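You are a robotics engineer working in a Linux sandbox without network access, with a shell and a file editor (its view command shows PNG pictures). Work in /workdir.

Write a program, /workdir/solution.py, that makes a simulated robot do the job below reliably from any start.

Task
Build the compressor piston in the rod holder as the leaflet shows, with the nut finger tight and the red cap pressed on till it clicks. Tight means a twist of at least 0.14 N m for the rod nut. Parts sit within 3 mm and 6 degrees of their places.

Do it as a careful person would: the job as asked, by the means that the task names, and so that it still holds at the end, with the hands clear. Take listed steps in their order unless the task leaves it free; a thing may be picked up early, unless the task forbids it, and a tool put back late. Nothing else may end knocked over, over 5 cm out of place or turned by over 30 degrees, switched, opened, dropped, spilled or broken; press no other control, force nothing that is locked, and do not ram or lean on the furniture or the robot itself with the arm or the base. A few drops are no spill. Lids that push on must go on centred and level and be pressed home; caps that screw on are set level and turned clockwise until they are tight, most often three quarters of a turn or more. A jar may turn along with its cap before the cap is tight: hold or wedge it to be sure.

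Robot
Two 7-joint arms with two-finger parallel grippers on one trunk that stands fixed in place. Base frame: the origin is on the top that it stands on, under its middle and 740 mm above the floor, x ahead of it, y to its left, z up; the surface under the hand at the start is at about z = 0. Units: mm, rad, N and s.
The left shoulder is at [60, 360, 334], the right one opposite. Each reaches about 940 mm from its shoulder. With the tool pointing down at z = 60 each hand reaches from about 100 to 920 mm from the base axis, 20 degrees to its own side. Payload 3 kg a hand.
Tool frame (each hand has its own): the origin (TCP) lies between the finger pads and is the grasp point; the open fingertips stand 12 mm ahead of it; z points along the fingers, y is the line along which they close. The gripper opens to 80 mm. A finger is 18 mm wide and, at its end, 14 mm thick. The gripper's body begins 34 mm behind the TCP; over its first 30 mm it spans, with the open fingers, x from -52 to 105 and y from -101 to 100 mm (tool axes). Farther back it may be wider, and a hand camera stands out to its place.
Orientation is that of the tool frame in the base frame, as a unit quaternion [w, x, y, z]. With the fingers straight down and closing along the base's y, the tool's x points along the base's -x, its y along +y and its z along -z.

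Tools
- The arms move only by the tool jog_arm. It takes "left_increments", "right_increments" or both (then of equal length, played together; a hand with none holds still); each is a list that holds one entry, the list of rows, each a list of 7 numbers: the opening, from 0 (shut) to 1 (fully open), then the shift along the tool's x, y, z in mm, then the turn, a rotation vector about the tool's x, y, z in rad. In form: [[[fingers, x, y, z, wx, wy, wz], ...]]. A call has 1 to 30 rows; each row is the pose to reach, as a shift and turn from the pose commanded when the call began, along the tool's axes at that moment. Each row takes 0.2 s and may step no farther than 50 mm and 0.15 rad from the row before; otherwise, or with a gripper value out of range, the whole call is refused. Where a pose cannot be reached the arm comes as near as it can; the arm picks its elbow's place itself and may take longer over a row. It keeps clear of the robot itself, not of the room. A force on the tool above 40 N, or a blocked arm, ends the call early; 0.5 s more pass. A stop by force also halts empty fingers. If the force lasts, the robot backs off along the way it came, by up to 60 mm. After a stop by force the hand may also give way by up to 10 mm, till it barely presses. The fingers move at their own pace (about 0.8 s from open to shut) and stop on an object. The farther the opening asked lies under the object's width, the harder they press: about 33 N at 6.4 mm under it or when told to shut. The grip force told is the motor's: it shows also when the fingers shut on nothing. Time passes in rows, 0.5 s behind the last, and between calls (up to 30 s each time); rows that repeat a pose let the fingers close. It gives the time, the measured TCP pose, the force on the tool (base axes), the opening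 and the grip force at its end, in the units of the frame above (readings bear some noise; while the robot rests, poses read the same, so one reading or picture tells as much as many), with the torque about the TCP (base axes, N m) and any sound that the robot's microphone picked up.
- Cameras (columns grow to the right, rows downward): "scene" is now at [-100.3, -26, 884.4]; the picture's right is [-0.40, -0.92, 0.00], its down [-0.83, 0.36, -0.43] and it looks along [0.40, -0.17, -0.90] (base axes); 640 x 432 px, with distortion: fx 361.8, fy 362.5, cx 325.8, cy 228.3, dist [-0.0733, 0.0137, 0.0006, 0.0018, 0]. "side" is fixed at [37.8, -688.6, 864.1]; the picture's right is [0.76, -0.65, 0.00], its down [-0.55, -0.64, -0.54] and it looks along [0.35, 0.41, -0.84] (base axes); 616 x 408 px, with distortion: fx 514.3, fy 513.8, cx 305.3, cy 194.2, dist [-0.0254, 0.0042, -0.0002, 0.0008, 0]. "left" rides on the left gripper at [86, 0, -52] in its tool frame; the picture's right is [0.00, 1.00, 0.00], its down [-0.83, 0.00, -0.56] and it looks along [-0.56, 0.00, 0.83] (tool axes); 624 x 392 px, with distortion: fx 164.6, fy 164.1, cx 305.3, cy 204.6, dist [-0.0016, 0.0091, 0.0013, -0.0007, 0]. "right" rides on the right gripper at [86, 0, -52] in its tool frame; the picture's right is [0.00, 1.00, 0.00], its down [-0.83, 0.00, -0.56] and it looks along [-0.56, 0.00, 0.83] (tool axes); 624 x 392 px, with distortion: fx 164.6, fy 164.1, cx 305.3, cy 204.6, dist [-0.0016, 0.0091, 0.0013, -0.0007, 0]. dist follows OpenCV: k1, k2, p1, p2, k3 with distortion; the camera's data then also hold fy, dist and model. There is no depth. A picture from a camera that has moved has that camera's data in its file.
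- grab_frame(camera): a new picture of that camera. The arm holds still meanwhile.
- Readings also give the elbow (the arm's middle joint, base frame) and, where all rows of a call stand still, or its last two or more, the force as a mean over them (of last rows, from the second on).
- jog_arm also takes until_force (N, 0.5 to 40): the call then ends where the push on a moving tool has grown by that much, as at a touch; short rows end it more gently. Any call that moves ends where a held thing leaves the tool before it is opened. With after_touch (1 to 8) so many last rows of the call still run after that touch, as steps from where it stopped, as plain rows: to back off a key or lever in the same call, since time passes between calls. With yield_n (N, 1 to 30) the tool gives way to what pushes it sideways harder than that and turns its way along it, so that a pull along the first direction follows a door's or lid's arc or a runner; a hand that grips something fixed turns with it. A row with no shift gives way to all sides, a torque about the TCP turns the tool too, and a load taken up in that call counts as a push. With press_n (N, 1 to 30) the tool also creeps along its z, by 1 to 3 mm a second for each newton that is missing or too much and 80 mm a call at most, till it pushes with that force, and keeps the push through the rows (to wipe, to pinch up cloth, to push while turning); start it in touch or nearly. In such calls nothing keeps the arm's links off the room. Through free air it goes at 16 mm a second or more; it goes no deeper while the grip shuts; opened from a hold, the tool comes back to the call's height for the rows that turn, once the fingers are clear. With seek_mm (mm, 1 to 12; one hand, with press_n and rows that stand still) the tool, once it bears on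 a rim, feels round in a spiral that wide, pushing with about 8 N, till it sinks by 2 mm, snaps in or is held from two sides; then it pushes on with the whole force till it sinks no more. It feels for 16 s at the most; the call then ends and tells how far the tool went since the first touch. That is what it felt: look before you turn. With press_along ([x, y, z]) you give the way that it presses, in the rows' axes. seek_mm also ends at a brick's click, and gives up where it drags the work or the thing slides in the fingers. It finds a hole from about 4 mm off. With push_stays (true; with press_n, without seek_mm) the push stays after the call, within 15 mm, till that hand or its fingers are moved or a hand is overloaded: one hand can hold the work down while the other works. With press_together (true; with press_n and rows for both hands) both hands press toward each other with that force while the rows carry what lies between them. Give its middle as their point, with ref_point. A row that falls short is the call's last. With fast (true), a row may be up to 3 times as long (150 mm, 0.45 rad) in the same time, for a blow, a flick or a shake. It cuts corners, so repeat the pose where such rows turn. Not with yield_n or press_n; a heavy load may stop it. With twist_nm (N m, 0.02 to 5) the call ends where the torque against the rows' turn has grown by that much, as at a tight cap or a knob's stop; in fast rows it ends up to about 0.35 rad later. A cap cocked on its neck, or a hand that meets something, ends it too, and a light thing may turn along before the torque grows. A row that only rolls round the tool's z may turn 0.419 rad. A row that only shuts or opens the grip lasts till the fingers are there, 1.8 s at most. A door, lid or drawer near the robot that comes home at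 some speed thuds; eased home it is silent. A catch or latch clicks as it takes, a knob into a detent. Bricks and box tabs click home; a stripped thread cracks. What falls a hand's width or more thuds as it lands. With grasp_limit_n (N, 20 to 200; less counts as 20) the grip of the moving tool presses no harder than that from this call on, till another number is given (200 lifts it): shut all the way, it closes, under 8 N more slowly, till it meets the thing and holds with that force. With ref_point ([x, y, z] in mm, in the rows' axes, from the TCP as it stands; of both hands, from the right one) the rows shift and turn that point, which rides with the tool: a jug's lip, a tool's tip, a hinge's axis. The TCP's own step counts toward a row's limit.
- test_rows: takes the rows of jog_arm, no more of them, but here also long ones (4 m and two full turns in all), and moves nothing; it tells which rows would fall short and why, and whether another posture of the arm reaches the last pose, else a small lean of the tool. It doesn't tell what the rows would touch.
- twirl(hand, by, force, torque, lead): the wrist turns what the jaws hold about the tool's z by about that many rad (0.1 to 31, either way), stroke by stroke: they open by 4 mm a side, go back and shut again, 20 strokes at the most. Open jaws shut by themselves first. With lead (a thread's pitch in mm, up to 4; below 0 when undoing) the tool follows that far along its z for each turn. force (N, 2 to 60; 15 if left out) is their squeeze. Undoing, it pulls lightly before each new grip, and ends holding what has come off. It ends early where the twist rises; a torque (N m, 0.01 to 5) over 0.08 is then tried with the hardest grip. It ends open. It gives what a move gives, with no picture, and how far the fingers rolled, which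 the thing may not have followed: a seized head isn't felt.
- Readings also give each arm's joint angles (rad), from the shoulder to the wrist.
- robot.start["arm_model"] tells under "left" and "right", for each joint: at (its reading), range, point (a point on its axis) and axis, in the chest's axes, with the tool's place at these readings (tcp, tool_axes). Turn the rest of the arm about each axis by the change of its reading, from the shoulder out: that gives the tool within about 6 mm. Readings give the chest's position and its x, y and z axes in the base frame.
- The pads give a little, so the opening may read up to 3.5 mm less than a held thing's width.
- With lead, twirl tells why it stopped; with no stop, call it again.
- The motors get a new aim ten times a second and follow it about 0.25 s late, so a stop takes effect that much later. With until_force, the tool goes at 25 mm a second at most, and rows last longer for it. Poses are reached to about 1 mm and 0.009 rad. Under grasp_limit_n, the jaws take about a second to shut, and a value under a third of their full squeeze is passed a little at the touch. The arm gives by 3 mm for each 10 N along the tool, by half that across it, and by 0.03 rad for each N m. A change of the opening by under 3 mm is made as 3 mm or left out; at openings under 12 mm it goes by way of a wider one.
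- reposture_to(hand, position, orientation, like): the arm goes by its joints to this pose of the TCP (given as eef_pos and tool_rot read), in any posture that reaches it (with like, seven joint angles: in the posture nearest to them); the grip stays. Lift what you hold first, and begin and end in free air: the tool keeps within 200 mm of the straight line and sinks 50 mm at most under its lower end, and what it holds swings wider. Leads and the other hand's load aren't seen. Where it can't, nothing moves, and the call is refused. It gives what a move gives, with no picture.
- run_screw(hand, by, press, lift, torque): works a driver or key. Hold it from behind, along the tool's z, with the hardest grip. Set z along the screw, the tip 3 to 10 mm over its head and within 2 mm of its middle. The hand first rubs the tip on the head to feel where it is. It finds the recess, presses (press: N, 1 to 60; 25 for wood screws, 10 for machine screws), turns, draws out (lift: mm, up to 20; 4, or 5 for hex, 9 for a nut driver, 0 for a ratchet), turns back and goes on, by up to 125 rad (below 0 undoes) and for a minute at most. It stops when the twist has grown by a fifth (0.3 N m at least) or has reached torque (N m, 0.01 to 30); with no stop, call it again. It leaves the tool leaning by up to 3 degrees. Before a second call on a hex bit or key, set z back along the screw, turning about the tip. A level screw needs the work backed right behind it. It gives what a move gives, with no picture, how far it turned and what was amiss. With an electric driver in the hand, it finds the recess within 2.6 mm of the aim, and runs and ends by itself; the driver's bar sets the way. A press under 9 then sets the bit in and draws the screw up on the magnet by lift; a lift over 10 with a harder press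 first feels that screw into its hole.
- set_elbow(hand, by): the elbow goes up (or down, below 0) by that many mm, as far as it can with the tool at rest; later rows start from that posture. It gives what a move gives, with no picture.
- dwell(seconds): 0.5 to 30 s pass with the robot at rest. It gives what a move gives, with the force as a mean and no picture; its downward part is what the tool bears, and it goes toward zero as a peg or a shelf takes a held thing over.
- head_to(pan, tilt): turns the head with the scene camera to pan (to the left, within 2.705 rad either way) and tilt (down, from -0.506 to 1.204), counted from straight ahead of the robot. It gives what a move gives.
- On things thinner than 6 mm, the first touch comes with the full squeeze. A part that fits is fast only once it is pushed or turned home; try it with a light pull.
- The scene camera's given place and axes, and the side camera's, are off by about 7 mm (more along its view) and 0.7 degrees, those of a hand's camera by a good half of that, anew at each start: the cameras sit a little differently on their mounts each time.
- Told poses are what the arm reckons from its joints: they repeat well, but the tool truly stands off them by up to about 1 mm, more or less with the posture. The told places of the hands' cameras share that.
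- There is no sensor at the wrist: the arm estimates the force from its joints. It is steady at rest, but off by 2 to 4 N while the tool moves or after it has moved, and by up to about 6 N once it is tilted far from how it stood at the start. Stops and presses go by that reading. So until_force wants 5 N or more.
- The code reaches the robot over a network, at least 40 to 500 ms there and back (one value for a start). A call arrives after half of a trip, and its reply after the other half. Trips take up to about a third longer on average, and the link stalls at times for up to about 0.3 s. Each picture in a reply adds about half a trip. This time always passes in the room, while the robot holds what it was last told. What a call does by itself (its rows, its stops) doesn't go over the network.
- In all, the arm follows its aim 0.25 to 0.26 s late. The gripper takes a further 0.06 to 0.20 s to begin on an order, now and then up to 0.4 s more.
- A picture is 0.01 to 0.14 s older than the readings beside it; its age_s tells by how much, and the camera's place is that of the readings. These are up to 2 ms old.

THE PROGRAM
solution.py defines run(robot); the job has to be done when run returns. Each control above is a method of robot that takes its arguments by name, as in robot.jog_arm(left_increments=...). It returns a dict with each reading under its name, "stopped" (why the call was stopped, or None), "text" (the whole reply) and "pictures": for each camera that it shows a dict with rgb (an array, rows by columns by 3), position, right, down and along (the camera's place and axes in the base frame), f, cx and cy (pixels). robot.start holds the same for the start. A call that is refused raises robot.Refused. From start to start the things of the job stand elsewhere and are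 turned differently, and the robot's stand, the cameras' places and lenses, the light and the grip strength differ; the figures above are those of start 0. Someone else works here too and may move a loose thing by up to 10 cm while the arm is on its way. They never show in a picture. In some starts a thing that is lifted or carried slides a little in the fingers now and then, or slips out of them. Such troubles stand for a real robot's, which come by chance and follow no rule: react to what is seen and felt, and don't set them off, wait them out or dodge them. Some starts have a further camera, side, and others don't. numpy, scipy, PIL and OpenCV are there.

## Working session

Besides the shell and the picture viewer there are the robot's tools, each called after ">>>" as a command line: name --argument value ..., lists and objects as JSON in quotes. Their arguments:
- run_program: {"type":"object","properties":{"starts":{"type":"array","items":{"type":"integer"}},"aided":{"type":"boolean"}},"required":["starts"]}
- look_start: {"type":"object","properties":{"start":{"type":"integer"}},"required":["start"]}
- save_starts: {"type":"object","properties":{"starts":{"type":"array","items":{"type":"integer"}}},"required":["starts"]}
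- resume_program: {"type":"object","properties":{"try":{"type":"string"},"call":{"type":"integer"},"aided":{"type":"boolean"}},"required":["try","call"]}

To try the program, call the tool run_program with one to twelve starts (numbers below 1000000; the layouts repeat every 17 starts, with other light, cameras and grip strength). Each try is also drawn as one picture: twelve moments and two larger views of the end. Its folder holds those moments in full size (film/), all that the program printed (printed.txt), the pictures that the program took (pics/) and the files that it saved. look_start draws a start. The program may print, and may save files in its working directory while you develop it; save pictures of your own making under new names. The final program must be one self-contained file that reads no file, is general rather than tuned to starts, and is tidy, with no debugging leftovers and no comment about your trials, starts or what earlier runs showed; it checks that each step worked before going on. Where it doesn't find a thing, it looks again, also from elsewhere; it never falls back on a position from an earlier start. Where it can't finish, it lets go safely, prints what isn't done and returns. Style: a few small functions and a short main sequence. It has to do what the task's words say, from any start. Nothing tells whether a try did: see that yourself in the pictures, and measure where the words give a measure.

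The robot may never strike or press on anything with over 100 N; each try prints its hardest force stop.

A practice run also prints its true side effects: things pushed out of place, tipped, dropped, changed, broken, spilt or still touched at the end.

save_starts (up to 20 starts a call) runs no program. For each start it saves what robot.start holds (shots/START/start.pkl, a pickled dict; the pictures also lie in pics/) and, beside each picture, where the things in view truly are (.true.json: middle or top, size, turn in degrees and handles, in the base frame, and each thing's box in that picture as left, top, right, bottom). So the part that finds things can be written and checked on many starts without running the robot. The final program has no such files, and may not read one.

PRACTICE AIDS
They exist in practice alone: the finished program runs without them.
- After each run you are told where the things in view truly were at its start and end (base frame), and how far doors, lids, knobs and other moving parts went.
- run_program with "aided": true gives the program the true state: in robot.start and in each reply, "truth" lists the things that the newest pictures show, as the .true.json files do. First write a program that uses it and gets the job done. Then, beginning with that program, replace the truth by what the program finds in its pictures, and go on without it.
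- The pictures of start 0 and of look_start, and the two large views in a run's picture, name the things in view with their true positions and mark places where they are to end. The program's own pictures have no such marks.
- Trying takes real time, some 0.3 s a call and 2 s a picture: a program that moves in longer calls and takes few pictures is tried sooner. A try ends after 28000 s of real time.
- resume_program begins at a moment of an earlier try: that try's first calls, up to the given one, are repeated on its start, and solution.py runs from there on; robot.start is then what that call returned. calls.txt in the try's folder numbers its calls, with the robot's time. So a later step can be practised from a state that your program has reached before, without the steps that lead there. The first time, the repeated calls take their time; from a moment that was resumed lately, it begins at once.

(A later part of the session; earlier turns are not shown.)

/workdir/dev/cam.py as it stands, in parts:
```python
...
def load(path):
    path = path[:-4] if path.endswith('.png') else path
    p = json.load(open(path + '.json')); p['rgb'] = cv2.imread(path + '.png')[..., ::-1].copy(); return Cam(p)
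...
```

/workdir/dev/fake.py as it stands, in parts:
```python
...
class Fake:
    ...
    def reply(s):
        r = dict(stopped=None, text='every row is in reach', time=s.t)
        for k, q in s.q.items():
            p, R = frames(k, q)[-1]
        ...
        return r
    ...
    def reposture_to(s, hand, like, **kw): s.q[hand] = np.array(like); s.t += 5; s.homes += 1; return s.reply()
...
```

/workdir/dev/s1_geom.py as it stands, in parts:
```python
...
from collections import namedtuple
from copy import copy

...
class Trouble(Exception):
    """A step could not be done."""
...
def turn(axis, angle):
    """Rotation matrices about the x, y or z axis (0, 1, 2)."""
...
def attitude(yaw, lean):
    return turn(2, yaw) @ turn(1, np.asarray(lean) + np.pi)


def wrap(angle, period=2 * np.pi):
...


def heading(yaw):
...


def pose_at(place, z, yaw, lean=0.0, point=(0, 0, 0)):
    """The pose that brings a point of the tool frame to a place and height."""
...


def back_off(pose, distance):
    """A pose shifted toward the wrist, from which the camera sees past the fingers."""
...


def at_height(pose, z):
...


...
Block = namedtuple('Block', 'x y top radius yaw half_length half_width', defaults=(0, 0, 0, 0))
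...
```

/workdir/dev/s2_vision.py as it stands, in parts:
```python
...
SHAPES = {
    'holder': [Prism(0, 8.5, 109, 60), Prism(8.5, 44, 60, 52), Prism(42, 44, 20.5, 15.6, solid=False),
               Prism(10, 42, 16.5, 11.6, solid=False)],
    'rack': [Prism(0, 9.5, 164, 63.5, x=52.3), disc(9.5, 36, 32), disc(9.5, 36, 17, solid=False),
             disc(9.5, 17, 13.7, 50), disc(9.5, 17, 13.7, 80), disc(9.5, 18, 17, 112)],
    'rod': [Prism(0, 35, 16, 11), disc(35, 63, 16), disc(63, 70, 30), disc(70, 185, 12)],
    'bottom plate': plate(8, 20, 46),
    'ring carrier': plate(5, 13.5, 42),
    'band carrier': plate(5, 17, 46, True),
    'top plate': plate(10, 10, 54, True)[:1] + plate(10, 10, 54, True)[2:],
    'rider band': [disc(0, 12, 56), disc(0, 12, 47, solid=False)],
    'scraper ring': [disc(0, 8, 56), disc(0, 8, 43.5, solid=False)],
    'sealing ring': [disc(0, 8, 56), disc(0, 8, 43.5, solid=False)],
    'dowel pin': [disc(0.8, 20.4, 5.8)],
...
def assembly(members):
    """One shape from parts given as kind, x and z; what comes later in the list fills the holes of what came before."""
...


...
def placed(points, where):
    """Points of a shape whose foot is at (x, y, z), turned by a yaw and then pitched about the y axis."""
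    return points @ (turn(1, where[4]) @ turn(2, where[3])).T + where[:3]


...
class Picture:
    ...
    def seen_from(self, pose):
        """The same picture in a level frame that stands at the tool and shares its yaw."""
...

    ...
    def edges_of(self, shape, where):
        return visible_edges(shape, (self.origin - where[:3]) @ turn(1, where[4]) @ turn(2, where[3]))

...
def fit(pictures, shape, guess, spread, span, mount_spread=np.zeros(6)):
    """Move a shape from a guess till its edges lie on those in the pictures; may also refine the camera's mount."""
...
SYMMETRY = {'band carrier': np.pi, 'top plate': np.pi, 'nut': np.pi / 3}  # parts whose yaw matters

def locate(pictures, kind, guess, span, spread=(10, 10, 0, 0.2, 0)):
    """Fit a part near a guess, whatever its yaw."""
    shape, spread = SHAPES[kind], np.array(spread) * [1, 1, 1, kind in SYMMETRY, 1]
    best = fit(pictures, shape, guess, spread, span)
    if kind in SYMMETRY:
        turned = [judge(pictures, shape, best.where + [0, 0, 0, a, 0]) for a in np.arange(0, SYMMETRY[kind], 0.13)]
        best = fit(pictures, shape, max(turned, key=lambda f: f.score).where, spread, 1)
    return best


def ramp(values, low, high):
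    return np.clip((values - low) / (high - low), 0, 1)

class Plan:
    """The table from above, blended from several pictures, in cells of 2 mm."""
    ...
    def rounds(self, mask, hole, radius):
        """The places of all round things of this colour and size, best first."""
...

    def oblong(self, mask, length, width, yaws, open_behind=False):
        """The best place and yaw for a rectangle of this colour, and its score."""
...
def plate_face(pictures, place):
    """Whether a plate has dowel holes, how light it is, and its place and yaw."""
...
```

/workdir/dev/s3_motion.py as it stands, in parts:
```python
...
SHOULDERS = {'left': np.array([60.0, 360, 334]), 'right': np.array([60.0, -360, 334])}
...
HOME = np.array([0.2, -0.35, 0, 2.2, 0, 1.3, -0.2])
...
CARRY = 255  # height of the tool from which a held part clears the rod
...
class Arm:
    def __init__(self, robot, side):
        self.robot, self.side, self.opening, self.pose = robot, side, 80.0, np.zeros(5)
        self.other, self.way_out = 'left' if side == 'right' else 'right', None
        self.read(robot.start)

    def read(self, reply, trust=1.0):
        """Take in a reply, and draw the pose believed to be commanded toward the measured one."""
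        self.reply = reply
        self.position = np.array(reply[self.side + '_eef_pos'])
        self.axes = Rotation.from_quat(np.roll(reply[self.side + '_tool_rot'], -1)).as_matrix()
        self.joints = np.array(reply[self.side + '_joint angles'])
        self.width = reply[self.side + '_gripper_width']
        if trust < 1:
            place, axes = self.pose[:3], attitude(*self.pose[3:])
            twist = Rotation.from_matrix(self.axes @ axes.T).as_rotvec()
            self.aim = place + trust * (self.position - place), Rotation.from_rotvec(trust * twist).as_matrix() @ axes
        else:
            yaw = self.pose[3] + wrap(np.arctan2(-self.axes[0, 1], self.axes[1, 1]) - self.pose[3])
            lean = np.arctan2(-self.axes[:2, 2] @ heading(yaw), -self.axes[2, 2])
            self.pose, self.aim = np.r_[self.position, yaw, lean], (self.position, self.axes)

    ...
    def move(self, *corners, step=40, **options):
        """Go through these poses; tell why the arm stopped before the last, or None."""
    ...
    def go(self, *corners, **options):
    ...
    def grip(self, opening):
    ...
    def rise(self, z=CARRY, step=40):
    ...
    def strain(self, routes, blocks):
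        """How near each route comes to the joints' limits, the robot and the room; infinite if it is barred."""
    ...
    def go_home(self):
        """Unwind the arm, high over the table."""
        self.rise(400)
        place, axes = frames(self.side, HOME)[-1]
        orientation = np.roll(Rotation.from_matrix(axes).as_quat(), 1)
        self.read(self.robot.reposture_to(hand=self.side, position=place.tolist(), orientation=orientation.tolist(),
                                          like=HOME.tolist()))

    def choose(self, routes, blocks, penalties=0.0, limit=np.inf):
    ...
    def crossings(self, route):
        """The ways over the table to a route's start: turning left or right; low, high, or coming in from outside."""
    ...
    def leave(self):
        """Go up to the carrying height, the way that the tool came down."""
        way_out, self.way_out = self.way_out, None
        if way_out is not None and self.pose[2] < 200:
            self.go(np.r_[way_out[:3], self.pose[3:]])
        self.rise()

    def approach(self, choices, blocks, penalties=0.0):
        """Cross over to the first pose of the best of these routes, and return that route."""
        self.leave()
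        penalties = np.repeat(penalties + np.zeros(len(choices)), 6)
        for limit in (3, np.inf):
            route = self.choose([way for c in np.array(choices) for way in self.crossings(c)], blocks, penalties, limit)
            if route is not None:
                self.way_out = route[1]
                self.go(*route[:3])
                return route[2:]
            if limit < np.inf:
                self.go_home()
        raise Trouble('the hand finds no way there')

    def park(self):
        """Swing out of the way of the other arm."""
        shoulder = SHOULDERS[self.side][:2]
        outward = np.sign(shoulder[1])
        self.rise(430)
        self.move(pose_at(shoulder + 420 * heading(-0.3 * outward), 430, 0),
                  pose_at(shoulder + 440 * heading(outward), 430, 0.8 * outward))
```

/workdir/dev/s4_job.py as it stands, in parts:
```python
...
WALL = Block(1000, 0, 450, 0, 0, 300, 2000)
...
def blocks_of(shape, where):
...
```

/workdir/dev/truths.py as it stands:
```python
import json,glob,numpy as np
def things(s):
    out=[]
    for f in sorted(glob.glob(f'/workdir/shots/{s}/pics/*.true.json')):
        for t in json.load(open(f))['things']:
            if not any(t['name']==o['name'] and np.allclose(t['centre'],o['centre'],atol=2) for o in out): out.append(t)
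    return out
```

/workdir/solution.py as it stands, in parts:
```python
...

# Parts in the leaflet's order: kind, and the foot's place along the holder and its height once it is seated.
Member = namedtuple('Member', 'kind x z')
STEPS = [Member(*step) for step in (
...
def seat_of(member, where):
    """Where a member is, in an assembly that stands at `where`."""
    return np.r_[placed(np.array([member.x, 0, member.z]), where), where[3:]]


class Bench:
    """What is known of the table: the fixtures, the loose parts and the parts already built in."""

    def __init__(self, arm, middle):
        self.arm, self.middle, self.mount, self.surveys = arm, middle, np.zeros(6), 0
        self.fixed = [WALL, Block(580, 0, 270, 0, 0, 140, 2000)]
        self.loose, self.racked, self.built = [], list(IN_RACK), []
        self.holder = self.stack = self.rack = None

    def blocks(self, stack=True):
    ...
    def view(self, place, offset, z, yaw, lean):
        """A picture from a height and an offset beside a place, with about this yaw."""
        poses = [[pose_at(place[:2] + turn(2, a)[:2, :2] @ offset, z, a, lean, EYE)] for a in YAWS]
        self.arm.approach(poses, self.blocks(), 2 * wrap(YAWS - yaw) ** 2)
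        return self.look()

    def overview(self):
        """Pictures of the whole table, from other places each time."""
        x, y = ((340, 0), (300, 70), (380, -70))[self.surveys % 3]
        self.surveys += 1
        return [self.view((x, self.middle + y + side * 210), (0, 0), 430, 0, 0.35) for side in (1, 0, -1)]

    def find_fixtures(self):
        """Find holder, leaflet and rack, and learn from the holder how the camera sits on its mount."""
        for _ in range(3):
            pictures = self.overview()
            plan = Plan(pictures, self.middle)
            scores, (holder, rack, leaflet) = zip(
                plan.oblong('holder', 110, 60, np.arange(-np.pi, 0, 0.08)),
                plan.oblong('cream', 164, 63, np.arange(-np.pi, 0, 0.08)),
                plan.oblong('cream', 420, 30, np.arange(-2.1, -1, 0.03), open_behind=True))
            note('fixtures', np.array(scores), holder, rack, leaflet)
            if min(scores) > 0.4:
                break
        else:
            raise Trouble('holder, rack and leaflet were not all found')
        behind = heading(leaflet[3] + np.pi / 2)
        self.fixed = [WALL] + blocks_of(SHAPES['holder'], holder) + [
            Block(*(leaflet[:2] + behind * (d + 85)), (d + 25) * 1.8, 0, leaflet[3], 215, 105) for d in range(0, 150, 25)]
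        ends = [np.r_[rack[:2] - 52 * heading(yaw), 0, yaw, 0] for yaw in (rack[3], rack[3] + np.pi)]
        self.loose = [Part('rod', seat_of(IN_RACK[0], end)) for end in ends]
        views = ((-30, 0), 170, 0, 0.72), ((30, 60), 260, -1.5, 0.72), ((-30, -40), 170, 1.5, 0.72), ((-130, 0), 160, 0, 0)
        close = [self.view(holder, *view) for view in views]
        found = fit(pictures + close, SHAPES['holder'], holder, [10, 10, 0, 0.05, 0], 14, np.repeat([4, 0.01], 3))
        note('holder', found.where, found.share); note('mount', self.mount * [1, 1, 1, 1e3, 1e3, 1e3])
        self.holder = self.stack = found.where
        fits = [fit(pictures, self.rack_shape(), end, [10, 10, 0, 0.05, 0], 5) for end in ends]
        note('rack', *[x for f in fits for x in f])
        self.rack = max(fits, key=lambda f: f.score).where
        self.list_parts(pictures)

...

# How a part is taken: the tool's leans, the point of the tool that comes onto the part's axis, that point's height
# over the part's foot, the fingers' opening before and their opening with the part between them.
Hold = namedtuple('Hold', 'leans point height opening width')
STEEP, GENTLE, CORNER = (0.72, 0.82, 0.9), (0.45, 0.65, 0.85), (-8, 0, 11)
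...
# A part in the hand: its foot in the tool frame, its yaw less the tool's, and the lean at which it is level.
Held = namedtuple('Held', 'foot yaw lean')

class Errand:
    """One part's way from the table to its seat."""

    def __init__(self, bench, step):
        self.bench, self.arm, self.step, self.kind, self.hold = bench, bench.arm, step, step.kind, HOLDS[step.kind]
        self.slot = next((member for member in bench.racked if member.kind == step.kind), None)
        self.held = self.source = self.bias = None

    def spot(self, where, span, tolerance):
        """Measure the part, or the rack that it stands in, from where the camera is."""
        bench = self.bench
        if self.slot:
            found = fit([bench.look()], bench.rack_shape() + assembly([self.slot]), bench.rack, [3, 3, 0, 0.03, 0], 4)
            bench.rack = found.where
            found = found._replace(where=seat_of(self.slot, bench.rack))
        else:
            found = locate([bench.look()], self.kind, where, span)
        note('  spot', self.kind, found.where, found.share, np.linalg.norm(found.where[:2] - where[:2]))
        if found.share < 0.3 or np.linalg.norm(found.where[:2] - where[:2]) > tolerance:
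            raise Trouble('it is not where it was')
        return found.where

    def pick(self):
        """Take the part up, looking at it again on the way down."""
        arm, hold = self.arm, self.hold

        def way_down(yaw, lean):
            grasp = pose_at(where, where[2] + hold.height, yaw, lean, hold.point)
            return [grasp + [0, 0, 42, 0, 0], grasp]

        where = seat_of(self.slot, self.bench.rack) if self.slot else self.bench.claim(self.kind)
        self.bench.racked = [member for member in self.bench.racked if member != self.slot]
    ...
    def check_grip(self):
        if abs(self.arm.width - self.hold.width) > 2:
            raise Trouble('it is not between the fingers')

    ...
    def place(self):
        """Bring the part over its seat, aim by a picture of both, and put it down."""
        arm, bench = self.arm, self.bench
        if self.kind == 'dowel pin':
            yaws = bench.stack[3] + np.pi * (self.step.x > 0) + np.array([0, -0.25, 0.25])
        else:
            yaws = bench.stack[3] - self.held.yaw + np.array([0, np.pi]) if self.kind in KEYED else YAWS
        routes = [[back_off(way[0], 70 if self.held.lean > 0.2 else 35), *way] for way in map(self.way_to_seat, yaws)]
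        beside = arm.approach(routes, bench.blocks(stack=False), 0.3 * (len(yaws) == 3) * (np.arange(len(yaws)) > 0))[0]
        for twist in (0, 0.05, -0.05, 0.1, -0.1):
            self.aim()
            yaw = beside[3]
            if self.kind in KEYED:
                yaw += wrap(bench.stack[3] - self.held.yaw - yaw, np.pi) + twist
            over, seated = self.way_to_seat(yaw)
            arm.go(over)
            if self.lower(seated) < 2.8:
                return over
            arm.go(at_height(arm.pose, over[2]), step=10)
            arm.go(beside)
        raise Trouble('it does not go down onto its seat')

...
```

```bash
cd /workdir; cat dev/fake.py; grep -h -A12 "STEP cap" runs/024_start53/log.txt runs/025_start5[59]/log.txt | head -0; for r in 024_start53 025_start55 025_start58 025_start59; do dev/lg $r "STEP nut" | grep -v "spot\|held\|goal" | head -24; done; grep -h "not where\|not between" runs/02[2-5]*/printed.txt
```

```text
"""kinematic stand-in for the robot, for trying the planner offline"""
import pickle
exec(open('/workdir/dev/s1_geom.py').read()); exec(open('/workdir/dev/s3_motion.py').read())
class Fake:
    class Refused(Exception): pass
    def __init__(s, start):
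        st = pickle.load(open(f'/workdir/shots/{start}/start.pkl', 'rb')); s.q = {k: np.array(st[k + '_joint angles']) for k in ('left', 'right')}
        s.t = 0; s.homes = 0; s.start = s.reply(); s.st = st
    def reply(s):
        r = dict(stopped=None, text='every row is in reach', time=s.t)
        for k, q in s.q.items():
            p, R = frames(k, q)[-1]
            r.update({k + '_eef_pos': p.tolist(), k + '_tool_rot': np.roll(Rotation.from_matrix(R).as_quat(), 1).tolist(), k + '_joint angles': q.tolist(), k + '_gripper_width': 80})
        return r
    def test_rows(s, **kw): return s.reply()
    def reposture_to(s, hand, like, **kw): s.q[hand] = np.array(like); s.t += 5; s.homes += 1; return s.reply()
    def jog_arm(s, **kw):
        k = 'left' if 'left_increments' in kw else 'right'; rows = np.array(kw[k + '_increments'][0]); p, R = frames(k, s.q[k])[-1]
        assert len(rows) <= 30
        d = np.diff(np.r_[np.zeros((1, 3)), rows[:, 1:4]], axis=0); assert np.linalg.norm(d, axis=1).max() < 50
        P = p + rows[:, 1:4] @ R.T; Rs = R @ Rotation.from_rotvec(rows[:, 4:]).as_matrix()
        yaw = np.arctan2(-Rs[:, 0, 1], Rs[:, 1, 1]); lean = np.arctan2(-(Rs[:, :2, 2] * heading(yaw).T).sum(1), -Rs[:, 2, 2])
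        q, short = follow(k, s.q[k], np.c_[P, yaw, lean][None]); s.q[k] = q[0, -1]; s.t += 0.2 * len(rows) + 0.8
        return s.reply()
STEP nut 171
  width 18.4
  lower [-0.44, 0.04, -2.74] F
  inspect [0.69, -1.6, 5.6, -0.0, 0.0] 0.36
  nut [-1.52, -2.23, 11.0, 0.03, 0.0] 0.51
  twirl [359.8, 220.4, 190.8] None
  twirl [359.6, 219.9, 186.4] None
  twirl [359.4, 220.0, 186.0] the twist at the wrist rose to the torque asked for
  nut [-0.37, -1.42, -1.52, -0.27, 0.0] 0.3
STEP cap 186
  width 18.1
  lower [0.46, -0.14, -3.04] None
  pressed [1.16, -0.54, -4.34] snap
  inspect [-0.66, -0.86, -2.13, 0.0, 0.0] 0.6
STEP nut 0 171
  width 18.2
  slid [0.71, -0.94, -1.48, 0.01, -0.01]
  lower [0.84, -0.12, -2.02] F
  nut [1.8, 1.2, -3.05, -0.04, 0.0] 0.54
  twirl [357.8, 219.5, 191.1] None
  twirl [358.9, 220.0, 186.5] None
  twirl [359.4, 219.8, 185.6] the twist at the wrist rose to the torque asked for
  nut [-0.65, -2.26, -14.32, 0.38, 0.0] 0.27
STEP cap 0 186
  width 17.8
  slid [-0.02, -1.25, -0.82, 0.0, 0.01]
  lower [-0.42, 0.81, -0.73] F
  pressed [359.5, 220.7, 203.5] None
STEP nut 0 171
  width 18.2
  slid [0.66, 0.77, -0.14, 0.02, -0.04]
  lower [0.67, -0.09, 0.01] F
  nut [0.7, -0.29, -1.81, -0.02, 0.0] 0.53
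  twirl [359.6, 219.5, 191.4] None
  twirl [358.9, 219.0, 186.9] None
  twirl [359.8, 217.2, 186.4] the twist at the wrist rose to the torque asked for
  nut [0.72, -1.12, -12.69, 0.64, 0.0] 0.3
STEP cap 0 186
  width 17.9
  slid [-0.86, 0.53, 6.46, 0.0, 0.01]
  lower [-0.14, -0.09, 7.26] F
  felt [1.66, -0.29, 7.26]
  lower [1.66, -0.79, 7.26] F
  felt [-0.84, 0.01, 7.26]
  lower [-0.34, 0.41, 7.36] F
TROUBLE it is nowhere to be seen
TROUBLE it is nowhere to be seen
STEP nut 0 171
  width 18.4
  slid [0.31, 1.16, 0.18, 0.03, -0.01]
  lower [-0.07, -0.29, -0.24] F
  nut [-0.49, 0.27, -1.78, 0.0, 0.0] 0.55
  twirl [359.7, 220.4, 190.9] None
  twirl [358.8, 219.6, 184.7] None
  twirl [359.2, 219.8, 184.4] the twist at the wrist rose to the torque asked for
  nut [1.24, -4.26, -14.97, 1.06, 0.0] 0.26
STEP cap 0 186
  width 18.1
  slid [-0.15, 1.49, 0.86, 0.0, 0.0]
  lower [0.2, -0.22, 1.05] F
  pressed [359.0, 219.2, 203.5] None
dowel pin 145 it is not where it was
ring carrier 100 it is not where it was
ring carrier 127 it is not where it was
ring carrier 127 it is not where it was
```

```bash
cd /workdir; grep -n "snap" runs/02[2-5]*/log.txt | sed 's/ q \[[^]]*\]//' | cut -c1-220; for r in 025_start55 025_start59; do sed -n '/STEP cap/,$p' runs/$r/log.txt | tail -8 | sed 's/ q \[[^]]*\]//' | cut -c1-200; done; grep -h "" runs/024_start51/log.txt | grep -B8 "TROUBLE it is not where" | grep -E "STEP|spot " | cut -c1-120
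```

```text
runs/024_start53/log.txt:573:447 jog_arm l place t 798.3 p [358.0, 222.1, 204.1] w 18.1 F [0.9, -0.4, 9.9] {'until_force': 18} heard: snap
runs/024_start53/log.txt:574:  pressed [1.16, -0.54, -4.34] snap
runs/025_start55/log.txt:502:367 jog_arm l place/lower t 733.6 p [358.5, 220.8, 203.6] w 17.8 F [0.5, -1.4, -0.6] {'until_force': 8} heard: snap
runs/025_start58/log.txt:536:389 jog_arm l place/lower t 859.2 p [362.1, 216.3, 203.6] w 17.9 F [-2.2, -1.7, -4.8] {'until_force': 8} heard: snap | hardest press of base, trunk or arm so far: 45 N
runs/025_start59/log.txt:537:392 jog_arm l place/lower t 786.5 p [358.5, 219.3, 203.7] w 18.1 F [1.4, 1.1, 0.0] {'until_force': 8} heard: snap
366 jog_arm l place/go t 731.7 p [358.9, 220.6, 223.3] w 17.8 F [3.0, -0.1, -1.2]  
367 jog_arm l place/lower t 733.6 p [358.5, 220.8, 203.6] w 17.8 F [0.5, -1.4, -0.6] {'until_force': 8} heard: snap
  lower [-0.42, 0.81, -0.73] stopped in row 6 (left hand): the force on the tool changed by as much as was asked; the commanded pose now lies on the row's line, as far along as the tool got
368 jog_arm l finish t 735.5 p [359.5, 220.7, 203.5] w 17.8 F [1.2, -1.4, 0.3] {'until_force': 18} 
  pressed [359.5, 220.7, 203.5] None
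369 jog_arm l finish/grip t 737.0 p [359.5, 220.7, 203.4] w 36.0 F [1.9, -2.1, -0.2]  
370 jog_arm l finish/go t 738.3 p [358.8, 220.4, 222.8] w 36.0 F [1.7, -0.6, -1.4]  
371 jog_arm l leave/rise/go t 739.4 p [358.6, 220.2, 255.2] w 36.0 F [1.5, -1.2, -1.3]  
391 jog_arm l place/go t 784.7 p [358.3, 219.4, 221.3] w 18.1 F [0.0, -1.2, 0.7]  
392 jog_arm l place/lower t 786.5 p [358.5, 219.3, 203.7] w 18.1 F [1.4, 1.1, 0.0] {'until_force': 8} heard: snap
  lower [0.2, -0.22, 1.05] stopped in row 5 (left hand): the force on the tool changed by as much as was asked; the commanded pose now lies on the row's line, as far along as the tool got
393 jog_arm l finish t 788.3 p [359.0, 219.2, 203.5] w 18.1 F [2.2, -0.1, 0.6] {'until_force': 18} 
  pressed [359.0, 219.2, 203.5] None
394 jog_arm l finish/grip t 789.4 p [358.9, 219.2, 203.5] w 36.1 F [1.8, -0.7, -0.7]  
395 jog_arm l finish/go t 790.7 p [358.4, 219.3, 222.0] w 36.1 F [0.4, 0.0, 0.7]  
396 jog_arm l leave/rise/go t 791.8 p [358.3, 219.4, 255.4] w 36.1 F [3.3, -1.3, -0.1]  
STEP ring carrier 100
  spot ring carrier [277.16, 47.57, 0.0, 1.05, 0.0] 0.04 10.73
```

```bash
cd /workdir; cat > dev/x1.py <<'E'
from lib import *
from truths import things
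for s in sorted(int(x) for x in __import__('os').listdir('/workdir/shots')):
    st=pickle.load(open(f'/workdir/shots/{s}/start.pkl','rb'))
    sc,h=Plan([Picture(st['pictures']['scene'],np.zeros(6))],0).oblong('holder',110,60,np.radians([-120,-90,-60,0]))
    print(s,round(float(sc),2),h[:2].round(),end=' | ')
E
dev/py dev/x1.py
```

```text
0 0.8 [ 364. -180.] | 1 0.73 [382. 210.] | 2 0.75 [368. 234.] | 3 0.73 [354. 218.] | 4 0.76 [362. 216.] | 5 0.79 [ 360. -178.] | 6 0.73 [356. 224.] | 7 0.76 [362. 220.] | 8 0.72 [356. 224.] | 9 0.76 [350. 226.] | 10 0.75 [358. 214.] | 11 0.76 [348. 218.] | 12 0.75 [368. 222.] | 13 0.75 [336. 228.] | 14 0.81 [ 356. -184.] | 15 0.74 [352. 218.] | 16 0.76 [370. 212.] | 
```

```bash
cd /workdir; cat > dev/x1.py <<'E'
from fake import *
note=lambda *a:None
exec(open('/workdir/dev/s2_vision.py').read()); exec(open('/workdir/dev/s4_job.py').read())
for start,side,hy,leaf in ((0,'right',-180,(480,-330,-1.57)),(4,'left',220,(480,-70,-1.57)),(14,'right',-180,(480,-150,-1.57))):
    holder=np.array([360,hy,0,-np.pi/2,0.]); leaflet=np.array([leaf[0],leaf[1],0,leaf[2],0]); behind=heading(leaflet[3]+np.pi/2)
    blocks=[WALL]+blocks_of(SHAPES['holder'],holder)+[Block(*(leaflet[:2]+behind*(d+85)),(d+25)*1.8,0,leaflet[3],215,105) for d in range(0,150,25)]
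    print(side,leaf)
    def trial(foot,z,yaw,lean,point,clear):
        r=Fake(start); arm=Arm(r,side); Arm(r,arm.other).park(); arm.go_home(); arm.go(pose_at([420,hy+100*np.sign(hy)],255,0,0.)); arm.opening=0
        route=np.array([pose_at(foot,clear,yaw,lean,point),pose_at(foot,z,yaw,lean,point)])
        ways=np.array([[arm.pose,*w] for w in arm.crossings(route)])
        c=arm.strain(ways,blocks).min()
        return '  - ' if c==np.inf else '%4.1f'%c
    for lean in (1.57,1.27,-0.77,-1.17,-1.57):
        print(' pin lean',lean,' | '.join(' '.join(trial(placed(np.array([x,0,0]),holder),162,holder[3]+np.pi*(x>0)*0+np.pi*(x<0)+a,lean,(0,0,10),222) for a in (-.8,-.4,0,.4,.8)) for x in (-17,17)))
    for lean in (1.57,1.27,-0.85,-1.2):
        print(' rod lean',lean,' '.join(trial(holder,160,a,lean,(0,0,6),212) for a in np.radians(np.arange(-180,180,20))))
E
dev/py dev/x1.py
```

```text
right (480, -330, -1.57)
 pin lean 1.57   -   0.3  0.2  0.2  0.3 |   -    -   0.8  1.5   - 
 pin lean 1.27  0.8  0.2  0.2  0.2  0.4 |   -    -   1.1  0.3   - 
 pin lean -0.77   -    -   2.1  1.0  0.6 |  0.8  1.2  2.0  1.8  1.7
 pin lean -1.17   -    -    -   1.3   -  |  2.0  2.2  2.1   -    - 
 pin lean -1.57   -    -    -    -    -  |   -    -    -    -    - 
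 rod lean 1.57   -    -    -    -   1.5  0.4   -    -    -    -    -    -   1.1  0.2  0.2  0.2  0.5  1.3
 rod lean 1.27   -    -    -    -   1.7  0.7  0.3   -    -    -    -    -   0.2  0.2  0.2  0.3  0.7  1.7
 rod lean -0.85  1.0  0.6  0.9  1.2  1.6   -   2.3  2.2   -    -    -    -    -    -   1.6  0.9  0.7  0.9
 rod lean -1.2   -    -   1.8  2.3   -    -    -    -    -    -    -    -    -    -   1.8  1.1   -    - 
left (480, -70, -1.57)
 pin lean 1.57  0.2  0.2  0.7   -    -  |  0.5  0.2  0.2  1.6   - 
 pin lean 1.27  0.2  0.3  1.0   -    -  |  0.7  0.3  0.2  0.2   - 
 pin lean -0.77   -   1.4  2.0  1.2  0.9 |  0.7  1.1  2.6   -    - 
 pin lean -1.17   -   2.0  2.1   -    -  |  0.8  1.2   -    -    - 
 pin lean -1.57   -    -    -    -    -  |  1.5   -   2.5   -    - 
 rod lean 1.57   -   1.9  0.8  0.3  0.2  0.2   -    -    -   3.2  0.2  0.2  0.2  0.4  1.2   -    -    - 
 rod lean 1.27   -    -   1.2  0.4  0.2  0.2  0.2   -    -   1.5  0.1  0.2  0.3  0.6  1.6   -    -    - 
 rod lean -0.85  0.6   -   0.7  1.0  1.6   -    -    -    -    -    -    -   2.1   -   1.6  1.3  1.0  0.7
 rod lean -1.2  0.7  0.7  0.7  1.1  1.5   -    -    -    -    -    -    -    -   2.1   -    -    -    - 
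right (480, -150, -1.57)
 pin lean 1.57   -   1.5  0.2  0.2  0.3 |   -    -   0.8  0.5   - 
 pin lean 1.27   -   0.2  0.2  0.2  0.4 |   -    -   1.1  0.3   - 
 pin lean -0.77   -    -   2.1  1.0  0.6 |  0.8  1.2  2.0  1.8  1.7
 pin lean -1.17   -    -    -   1.3   -  |   -   2.2  2.1   -    - 
 pin lean -1.57   -    -    -    -    -  |   -    -    -    -    - 
 rod lean 1.57   -    -    -    -   1.5  0.4   -    -    -    -    -    -    -   0.2  0.2  0.2  0.5  1.3
 rod lean 1.27   -    -    -    -   1.7  0.7  0.3   -    -    -    -    -   0.5  0.2  0.2  0.3  0.7  1.7
 rod lean -0.85  1.0  0.6  0.9  1.2  1.6   -   2.3  2.2   -    -    -    -    -    -   1.6  0.9  0.7  0.9
 rod lean -1.2   -    -    -   2.3   -    -    -    -    -    -    -    -    -    -   1.8  1.1   -    - 
```

```bash
cd /workdir; mkdir -p dev/old; cp dev/s[1-4]*.py dev/old/; python - <<'E'
import re
p='dev/s2_vision.py'; s=open(p).read()
s=s.replace('''    """Points of a shape whose foot is at (x, y, z), turned by a yaw and then pitched about the y axis."""
    return points @ (turn(1, where[4]) @ turn(2, where[3])).T + where[:3]''','''    """Points of a shape that is at `where`: its foot's x, y and z, its yaw, and its pitch toward that yaw."""
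    return points @ (turn(2, where[3]) @ turn(1, where[4])).T + where[:3]''')
s=s.replace("(self.origin - where[:3]) @ turn(1, where[4]) @ turn(2, where[3])","(self.origin - where[:3]) @ turn(2, where[3]) @ turn(1, where[4])")
s=s.replace('''def locate(pictures, kind, guess, span, spread=(10, 10, 0, 0.2, 0)):
    """Fit a part near a guess, whatever its yaw."""
    shape, spread = SHAPES[kind], np.array(spread) * [1, 1, 1, kind in SYMMETRY, 1]
''','''def locate(pictures, kind, guess, span):
    """Fit a part near a guess, whatever its yaw."""
    shape, spread = SHAPES[kind], [10, 10, 0, 0.2 * (kind in SYMMETRY or guess[4] != 0), 0]
''')
s=s.replace("        return best\n\n\n\ndef plate_face","        return best\n\n\ndef plate_face")
open(p,'w').write(s)
p='dev/s3_motion.py'; s=open(p).read()
s=re.sub(r'    def feel\(self, width\):.*?\n\n','',s,flags=re.S)
s=s.replace("self.other, self.way_out = 'left' if side == 'right' else 'right', None","self.other, self.way_out, self.sounds = 'left' if side == 'right' else 'right', None, ''")
s=s.replace("        self.width = reply[self.side + '_gripper_width']\n","        self.width = reply[self.side + '_gripper_width']\n        self.sounds += reply.get('heard') or ''\n")
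s=s.replace("way_out is not None and self.pose[2] < 200","way_out is not None and self.pose[2] < 95")
s=s.replace('''        self.read(self.robot.reposture_to(hand=self.side, position=place.tolist(), orientation=orientation.tolist(),
                                          like=HOME.tolist()))
''','''        with suppress(self.robot.Refused):
            self.read(self.robot.reposture_to(hand=self.side, position=place.tolist(), orientation=orientation.tolist(),
                                              like=HOME.tolist()))
''')
open(p,'w').write(s)
p='dev/s1_geom.py'; s=open(p).read()
s=s.replace("from copy import copy","from contextlib import suppress\nfrom copy import copy")
open(p,'w').write(s)
E
cat > dev/s4_job.py <<'E'
# ---------------------------------------------------------------- the bench

# Parts in the leaflet's order: kind, and the foot's place along the holder and its height once it is seated.
Member = namedtuple('Member', 'kind x z')
STEPS = [Member(*step) for step in (
    ('rod', 0, 10), ('bottom plate', 0, 80), ('rider band', 0, 88), ('ring carrier', 0, 100), ('scraper ring', 0, 105),
    ('ring carrier', 0, 113.5), ('sealing ring', 0, 118.5), ('ring carrier', 0, 127), ('sealing ring', 0, 132),
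    ('band carrier', 0, 140), ('rider band', 0, 145), ('dowel pin', -17, 145), ('dowel pin', 17, 145),
    ('top plate', 0, 157), ('washer', 0, 167), ('nut', 0, 171), ('cap', 0, 186))]
IN_RACK = [Member('rod', 0, 10), Member('dowel pin', 50, 10), Member('dowel pin', 80, 10), Member('washer', 112, 18)]
ROUNDS = {'rider band': (23, 28), 'scraper ring': (22, 28), 'sealing ring': (22, 28), 'nut': (5, 10), 'cap': (0, 9)}
EYE = (86, 0, -52)  # the camera in the tool frame
YAWS = np.radians(np.arange(-180, 180, 15))
WALL = Block(1000, 0, 450, 0, 0, 300, 2000)
Part = namedtuple('Part', 'kind where slot', defaults=(None,))


def blocks_of(shape, where):
    return [Block(*placed(np.array([p.x, 0, p.top]), where), *(
        (0, where[3], p.length / 2, p.width / 2) if p.sides == 4 else (p.length / 2,))) for p in shape if p.solid]


def seat_of(member, where):
    """Where a member is, in an assembly that stands at `where`."""
    return np.r_[placed(np.array([member.x, 0, member.z]), where), where[3:]]


class Bench:
    """What is known of the table: the fixtures, the loose parts and the parts already built in."""

    def __init__(self, arm, middle):
        self.arm, self.middle, self.mount, self.surveys = arm, middle, np.zeros(6), 0
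        self.fixed = [WALL, Block(580, 0, 270, 0, 0, 140, 2000)]
        self.loose, self.built, self.visited = [], [], []
        self.holder = self.stack = self.rack = None

    def blocks(self, stack=True):
        blocks = self.fixed + [block for part in self.loose for block in blocks_of(SHAPES[part.kind], part.where)]
        if stack and self.built:
            blocks += [Block(*self.stack[:2], 200, 15), Block(*self.stack[:2], min(self.built[-1].z + 20, 170), 28)]
        return blocks

    def look(self):
        side = self.arm.side
        return Picture(self.arm.robot.grab_frame(camera=side)['pictures'][side], self.mount)

    def view(self, place, offset, z, yaw, lean):
        """A picture from a height and an offset beside a place, with about this yaw."""
        poses = [[pose_at(place[:2] + turn(2, a)[:2, :2] @ offset, z, a, lean, EYE)] for a in YAWS]
        self.arm.approach(poses, self.blocks(), 2 * wrap(YAWS - yaw) ** 2)
        return self.look()

    def overview(self):
        """Pictures of the whole table, from other places each time."""
        x, y = ((340, 0), (300, 70), (380, -70))[self.surveys % 3]
        self.surveys += 1
        return [self.view((x, self.middle + y + side * 210), (0, 0), 430, 0, 0.35) for side in (1, 0, -1)]

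    def find_fixtures(self):
        """Find holder, leaflet and rack, and learn from the holder how the camera sits on its mount."""
        for _ in range(3):
            pictures = self.overview()
            plan = Plan(pictures, self.middle)
            scores, (holder, rack, leaflet) = zip(
                plan.oblong('holder', 110, 60, np.arange(-np.pi, 0, 0.08)),
                plan.oblong('cream', 164, 63, np.arange(-np.pi, 0, 0.08)),
                plan.oblong('cream', 420, 30, np.arange(-2.1, -1, 0.03), open_behind=True))
            note('fixtures', np.array(scores, float), holder, rack, leaflet)
            if min(scores) > 0.4:
                break
        else:
            raise Trouble('holder, rack and leaflet were not all found')
        behind = heading(leaflet[3] + np.pi / 2)
        self.fixed = [WALL] + blocks_of(SHAPES['holder'], holder) + [
            Block(*(leaflet[:2] + behind * (d + 85)), (d + 25) * 1.8, 0, leaflet[3], 215, 105) for d in range(0, 150, 25)]
        ends = [np.r_[rack[:2] - 52 * heading(yaw), 0, yaw, 0] for yaw in (rack[3], rack[3] + np.pi)]
        self.loose = [Part('rod', seat_of(IN_RACK[0], end)) for end in ends]
        views = ((-30, 0), 170, 0, 0.72), ((30, 60), 260, -1.5, 0.72), ((-30, -40), 170, 1.5, 0.72), ((-130, 0), 160, 0, 0)
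        close = [self.view(holder, *view) for view in views]
        found = fit(pictures + close, SHAPES['holder'], holder, [10, 10, 0, 0.05, 0], 14, np.repeat([4, 0.01], 3))
        note('holder', found.where, found.share); note('mount', self.mount * [1, 1, 1, 1e3, 1e3, 1e3])
        self.holder = self.stack = found.where
        fits = [fit(pictures, SHAPES['rack'] + assembly(IN_RACK), end, [10, 10, 0, 0.05, 0], 5) for end in ends]
        note('rack', *[x for f in fits for x in f])
        self.rack = max(fits, key=lambda f: f.score).where
        self.fixed += blocks_of(SHAPES['rack'], self.rack)
        self.list_parts(pictures)

    def list_parts(self, pictures):
        plan, wanted = Plan(pictures, self.middle), [step.kind for step in STEPS[len(self.built):]]
        self.loose = [Part(slot.kind, seat_of(slot, self.rack), slot) for slot in IN_RACK if slot.kind in wanted]
        self.loose += [Part(kind, np.r_[place, 0, 0, 0]) for kind, size in ROUNDS.items()
                       for place, _ in plan.rounds(kind, *size)]
        faces = sorted((plate_face(pictures, place) for place, _ in plan.rounds('plate', 9, 25)), key=lambda f: f[1])
        plain, holed = [w for holes, _, w in faces if not holes], [w for holes, _, w in faces[::-1] if holes]
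        for places, first, rest in ((plain, 'bottom plate', 'ring carrier'), (holed, 'band carrier', 'top plate')):
            self.loose += [Part(first if first in wanted and not k else rest, where) for k, where in enumerate(places)]
        for p in self.loose: note('  loose', *p[:2])

    def reluctance(self, part):
        """Parts near the holder are taken first; those by the arm's base, or where the hand has been, come last."""
        base, holder, *visits = (np.linalg.norm(part.where[:2] - place[:2])
                                 for place in (SHOULDERS[self.arm.side], self.holder, *self.visited))
        return holder + 1000 * (base < 200) + 2000 * sum(visit < 10 for visit in visits)

    def claim(self, kind, afresh):
        """Strike a part of this kind off the list, looking round again if need be."""
        for looks in range(3):
            if looks or afresh:
                self.list_parts(self.overview())
            part = min((part for part in self.loose if part.kind == kind), key=self.reluctance, default=None)
            if part:
                self.loose = [other for other in self.loose if other is not part and other.kind != 'rod']
                self.visited.append(part.where)
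                return part
        raise Trouble('it is nowhere to be seen')


# ---------------------------------------------------------------- the job

# How a part is taken: the tool's leans, the point of the tool that comes onto the part's axis, that point's height
# over the part's foot, the fingers' opening before and their opening with the part between them.
Hold = namedtuple('Hold', 'leans point height opening width')
STEEP, GENTLE, CORNER = (0.72, 0.82, 0.9), (0.45, 0.65, 0.85), (-8, 0, 11)
HOLDS = {
    'rod': Hold((0,), (0, 0, 0), 156, 44, 11.5),
    'bottom plate': Hold(STEEP[:1], CORNER, 13, 66, 45.1),
    'ring carrier': Hold(STEEP, CORNER, 8, 66, 40.8),
    'band carrier': Hold(STEEP, CORNER, 10, 66, 45.1),
    'top plate': Hold(STEEP[:2], CORNER, 3.5, 70, 53),
    'rider band': Hold(STEEP[:2], CORNER, 4, 72, 55),
    'scraper ring': Hold(STEEP[:2], CORNER, 3, 72, 55),
    'sealing ring': Hold(STEEP[:2], CORNER, 3, 72, 55),
    'dowel pin': Hold((0,), (-3.5, 0, 0), 25.5, 20, 4.9),
    'washer': Hold(GENTLE, (-7, 0, 11), 2.6, 40, 22.5),
    'nut': Hold(GENTLE, (-6, 0, 11), 4.5, 36, 18.4),
    'cap': Hold(GENTLE, (-6, 0, 11), 5, 36, 18.1),
}
KEYED = ('rod', 'band carrier', 'top plate')  # these go in two ways round only
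SOLID = ('rod', 'dowel pin', 'cap')  # all others have the rod through them
THREAD_START = 182  # height of the nut's foot before it is turned
ABOVE = 225  # height of the tool from which the empty fingers clear the rod
SHIFTS = [(*(r * heading(k * 2 * np.pi / n)), 0) for r, n in ((0, 1), (1.8, 6), (3.4, 12)) for k in range(n)]
TWISTS = [(0, 0, sign * angle) for angle in np.arange(1, 9) * 0.05 for sign in (1, -1)]
# A part in the hand: its foot in the tool frame, its yaw less the tool's, and the lean at which it is level.
Held = namedtuple('Held', 'foot yaw lean')


class Errand:
    """One part's way from the table to its seat."""

    def __init__(self, bench, step):
        self.bench, self.arm, self.step, self.kind, self.hold = bench, bench.arm, step, step.kind, HOLDS[step.kind]
        self.held = None  # how the part sits in the fingers
        self.way_back = None  # the poses by which it was last taken up
        self.high = None  # how far over its seat it rests, if it is on the stack
        self.claims, self.tight = 0, False

    def seat(self):
        return seat_of(self.step, self.bench.stack)

    def yaws_at_stack(self):
        """Only a pin is so near the rod that the hand has to come from one side."""
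        if self.kind != 'dowel pin':
            return YAWS
        return self.bench.stack[3] + np.pi * (self.step.x > 0) + np.array([0, -0.25, 0.25])

    def spot(self, part, span, tolerance):
        """Measure the part, or the rack that it stands in, from where the camera is."""
        bench = self.bench
        if part.slot:
            found = fit([bench.look()], SHAPES['rack'] + assembly([part.slot]), bench.rack, [3, 3, 0, 0.03, 0], 4)
            bench.rack = found.where
            found = found._replace(where=seat_of(part.slot, bench.rack))
        else:
            found = locate([bench.look()], self.kind, part.where, span)
        note('  spot', self.kind, found.where, found.share, np.linalg.norm(found.where[:2] - part.where[:2]))
        if found.share < 0.25 or np.linalg.norm(found.where[:2] - part.where[:2]) > tolerance:
            raise Trouble('it is not where it was')
        return part._replace(where=found.where)

    def way_down(self, part, yaw, lean):
        middle = placed(np.array([0, 0, self.hold.height]), part.where)
        grasp = pose_at(middle, middle[2], yaw, lean, self.hold.point)
        return [at_height(grasp, grasp[2] + 42 if self.high is None else ABOVE), grasp]

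    def pick(self):
        """Take the part up, looking at it again on the way down."""
        arm, bench = self.arm, self.bench
        if self.high is None:
            self.claims += 1
            part, yaws = bench.claim(self.kind, afresh=self.claims > 1), YAWS
        else:
            part, yaws = Part(self.kind, self.seat() + [0, 0, self.high, 0, 0]), self.yaws_at_stack()
        hold = self.hold
        arm.opening = hold.opening
        leans = hold.leans if self.step.z >= 100 else hold.leans[:1]  # lower down, the camera would meet the rod
        choices = [self.way_down(part, yaw, lean) for lean in leans for yaw in yaws]
        penalties = np.repeat(np.arange(len(leans)) / 2, len(yaws))
        yaw, lean = arm.approach(choices, bench.blocks(stack=self.high is None), penalties)[0, 3:]
        part = self.spot(part, 10, 14)
        if self.kind == 'nut':
            yaw += wrap(part.where[3] + np.pi / 2 - yaw, np.pi / 3)
        over, grasp = self.way_down(part, yaw, lean)
        arm.go(over)
        arm.go(grasp, step=10, until_force=10)
        part = self.spot(part, 3, 5)
        over, grasp = self.way_down(part, yaw, lean)
        arm.go(grasp)
        arm.grip(0)
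        note('  width', arm.width)
        self.check_grip()
        self.held = Held(hold.point + attitude(0, lean).T @ [0, 0, -hold.height], part.where[3] - yaw, lean)
        self.way_back, self.high = [over, grasp], None
        arm.go(over, step=10)

    def check_grip(self):
        if abs(self.arm.width - self.hold.width) > 2:
            raise Trouble('it is not between the fingers')

    def aim(self):
        """See how the part now sits in the fingers and, where that matters, how the dowel holes stand."""
        arm, bench, picture, lean = self.arm, self.bench, self.bench.look(), self.arm.pose[4]
        self.check_grip()
        if self.kind != 'dowel pin':
            guess = np.r_[attitude(0, lean) @ self.held.foot, self.held.yaw * (self.kind != 'rod'), 0]
            spread = [2, 0.5, 3, 0.1 * (self.kind in SYMMETRY), 0.02 * (self.kind == 'rod')]
            found = fit([picture.seen_from(np.r_[arm.position, arm.pose[3:]])], SHAPES[self.kind], guess, spread, 4)
            note('  held', found.where - guess, found.share)
            if found.share > 0.25:
                x, y, _, yaw, pitch = found.where
                self.held = Held(attitude(0, lean).T @ [x, y, guess[2]], self.held.yaw + yaw - guess[3], lean - pitch)
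        if self.kind in ('dowel pin', 'top plate'):
            shape = assembly(bench.built[:-5:-1] + bench.built[:1])
            found = fit([picture], shape, np.r_[bench.holder[:3], bench.stack[3:]], [1, 1, 0, 0.05, 0], 2)
            note('  goal', found.where - bench.holder, found.share)
            bench.stack = found.where if self.kind == 'dowel pin' else np.r_[bench.holder[:3], found.where[3:]]

    def way_to_seat(self, yaw):
        goal = self.seat()
        heights = 62 if self.kind == 'rod' else 205, THREAD_START if self.kind == 'nut' else goal[2]
        return [pose_at(goal, z, yaw, self.held.lean, self.held.foot) for z in heights]

    def lower(self, yaw):
        """Lower the part till it bears; where it catches, lift it a little and try close by. Tell how high it stays."""
        arm = self.arm
        for x, y, twist in SHIFTS[:7] + TWISTS * (self.kind in ('rod', 'top plate')) + SHIFTS[7:]:
            seated = self.way_to_seat(yaw + twist)[1] + [x, y, 0, 0, 0]
            lifted = arm.pose[2] + 3
            arm.go(at_height(arm.pose, lifted), at_height(seated, lifted))
            stop = arm.move(seated - [0, 0, 5, 0, 0], step=6, until_force=8)
            note('  lower', np.array([x, y, twist]), arm.position - seated[:3], stop)
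            self.check_grip()
            if arm.position[2] - seated[2] < 5.5:
                return
        if self.kind == 'rod':
            self.held = self.held._replace(yaw=self.held.yaw + np.pi / 4)
        if self.kind in SOLID or arm.position[2] - seated[2] + self.step.z > 178:
            raise Trouble('it does not go down onto its seat')

    def place(self):
        """Bring the part over its seat, put it down and let go."""
        arm, bench, keyed = self.arm, self.bench, self.kind in KEYED
        yaws = bench.stack[3] - self.held.yaw + np.array([0, np.pi]) if keyed else self.yaws_at_stack()
        routes = [[back_off(way[0], 70 if self.held.lean > 0.2 else 35), *way] for way in map(self.way_to_seat, yaws)]
        yaw = arm.approach(routes, bench.blocks(stack=False))[0, 3]
        self.aim()
        if keyed:
            yaw += wrap(bench.stack[3] - self.held.yaw - yaw, np.pi)
        arm.go(self.way_to_seat(yaw)[0])
        self.lower(yaw)
        if self.kind == 'cap':
            arm.move(arm.pose - [0, 0, 10, 0, 0], step=2, until_force=18)
        if self.kind == 'top plate':
            error = wrap(bench.holder[3] - self.held.yaw - arm.pose[3], np.pi)
            note('  align', error)
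            arm.go(at_height(self.way_to_seat(arm.pose[3] + error)[1], arm.pose[2]))
            bench.stack = bench.holder
        self.let_go()

    def let_go(self):
        self.held = None
        self.arm.grip(self.hold.opening)
        self.arm.leave()

    def tighten(self):
        """Take the nut from above and turn it down its thread till the twist rises."""
        arm, z = self.arm, THREAD_START if self.high is None else self.step.z + self.high
        arm.opening = self.hold.opening
        routes = [[pose_at(self.seat(), height, yaw) for height in (ABOVE, z + 15)] for yaw in YAWS]
        arm.go(arm.approach(routes, self.bench.blocks(stack=False))[-1], step=6, until_force=10)
        for _ in range(3):
            angle = np.clip((arm.position[2] - self.step.z - 12.5) * 2 * np.pi / 1.75, 3, 20)
            arm.read(arm.robot.twirl(hand=arm.side, by=float(angle), lead=1.75, torque=0.25))
            note('  twirl', arm.position, arm.reply['stopped'])
            if arm.reply['stopped']:
                break
        self.tight = 'twist' in (arm.reply['stopped'] or '')
        self.let_go()

    def deliver(self):
        if self.kind != 'nut' or self.high is None:
            if not self.held:
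                self.pick()
            self.place()
        if self.kind == 'nut':
            self.tighten()

    def recover(self):
        """After a mishap, keep hold of the part only if it is still between the fingers."""
        if self.held:
            self.arm.grip(0)
        if not self.held or abs(self.arm.width - self.hold.width) > 2:
            self.let_go()

    def is_seated(self):
        """Press on the part's top with the fingertips, and feel whether it is there and all the way down."""
        arm, hold, slanted = self.arm, HOLDS[self.kind], self.kind not in ('rod', 'dowel pin')
        if self.held or self.way_back is None:
            return False
        top = self.step.z + max(prism.top for prism in SHAPES[self.kind])
        tip = (-9 if slanted else hold.point[0], 0, 12)
        touches = [pose_at(self.seat(), top, yaw, 0.72 * slanted, tip) for yaw in self.yaws_at_stack()]
        arm.opening = 0 if self.kind in SOLID else max(hold.width - 6, 15)
        touch = arm.approach([[at_height(t, CARRY), t] for t in touches], self.bench.blocks(stack=False))[-1]
        arm.move(touch - [0, 0, 9, 0, 0], step=6, until_force=25 if self.kind == 'cap' else 8)
        high = arm.position[2] - touch[2]
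        note('  pat', high, arm.reply['stopped'], arm.sounds)
        arm.leave()
        self.high = high if high > -2.5 else None
        return -2.5 < high < 1.8 and (self.tight or self.kind != 'nut')

    def put_back(self):
        if self.held:
            self.arm.move(self.arm.approach([self.way_back], self.bench.blocks(stack=False))[-1], step=6, until_force=8)
            self.let_go()


def build_in(bench, step):
    """Get one part onto its seat, going on from wherever a mishap leaves it."""
    errand = Errand(bench, step)
    note('STEP', *step)
    for _ in range(10):
        try:
            errand.deliver()
        except Trouble as trouble:
            print(f'{step.kind}: {trouble}')
            note('TROUBLE', trouble)
            errand.recover()
        if errand.is_seated():
            bench.built.append(step)
            return
    errand.put_back()
    raise Trouble(f'the {step.kind} could not be seated')


def find_holder(robot, arms):
    """The holder's rough place from the head's camera; if it does not show, with the arms aside and the head turned."""
    picture = robot.start['pictures']['scene']
    for pan in (0.4, -0.4, 0.0, None):
        score, where = Plan([Picture(picture, np.zeros(6))], 0).oblong('holder', 110, 60, np.radians([-120, -90, -60, 0]))
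        if score > 0.4:
            return where
        if pan is None:
            raise Trouble('the rod holder is nowhere to be seen')
        for arm in arms:
            arm.park()
        robot.head_to(pan=pan, tilt=1.12)
        picture = robot.grab_frame(camera='scene')['pictures']['scene']


def set_up(robot):
    """Give the job to the arm on the holder's side, and survey the table with it."""
    arms = [Arm(robot, 'right'), Arm(robot, 'left')]
    middle = find_holder(robot, arms)[1]
    arm, idle = arms if middle < 0 else arms[::-1]
    idle.park()
    arm.read(idle.reply)
    arm.rise(400)
    bench = Bench(arm, middle)
    bench.find_fixtures()
    return bench


def run(robot):
    steps = list(STEPS)
    try:
        bench = set_up(robot)
        while steps:
            build_in(bench, steps[0])
            steps.pop(0)
        bench.arm.rise(330)
        print('The piston is built' + ('.' if 'snap' in bench.arm.sounds else ', but the cap was not heard to click.'))
    except Trouble as trouble:
        print(f'Stopped: {trouble}. Not built in: {", ".join(step.kind for step in steps) or "nothing"}.')
E
python - <<'E'
p='/workdir/dev/s3_motion.py'; s=open(p).read()
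s=s.replace("        self.rise(430)\n        self.move(pose_at(shoulder + 420","        self.rise(430)\n        self.move(pose_at(shoulder + 420")
open(p,'w').write(s)
E
dev/mk
```

```text
972 solution.py
```

```bash
cd /workdir; python - <<'E'
p='/workdir/dev/s3_motion.py'; s=open(p).read()
s=s.replace('''        way_out, self.way_out = self.way_out, None
        if way_out is not None and self.pose[2] < 95:
            self.go(np.r_[way_out[:3], self.pose[3:]])
        self.rise()''','''        way_in, self.way_in = self.way_in, None
        if way_in is not None and self.pose[2] < 95:
            self.go(at_height(self.pose, max(self.pose[2], way_in[2, 2])), np.r_[way_in[1, :3], self.pose[3:]])
        self.rise()''')
s=s.replace("self.way_out = route[1]","self.way_in = route").replace("self.other, self.way_out,","self.other, self.way_in,")
open(p,'w').write(s)
p='/workdir/dev/s4_job.py'; s=open(p).read()
s=s.replace("        arm.go(self.way_to_seat(yaw)[0])\n        self.lower(yaw)","        self.lower(yaw)")
open(p,'w').write(s)
E
grep -n "way_out" dev/s*.py; dev/mk
```

```text
971 solution.py
```

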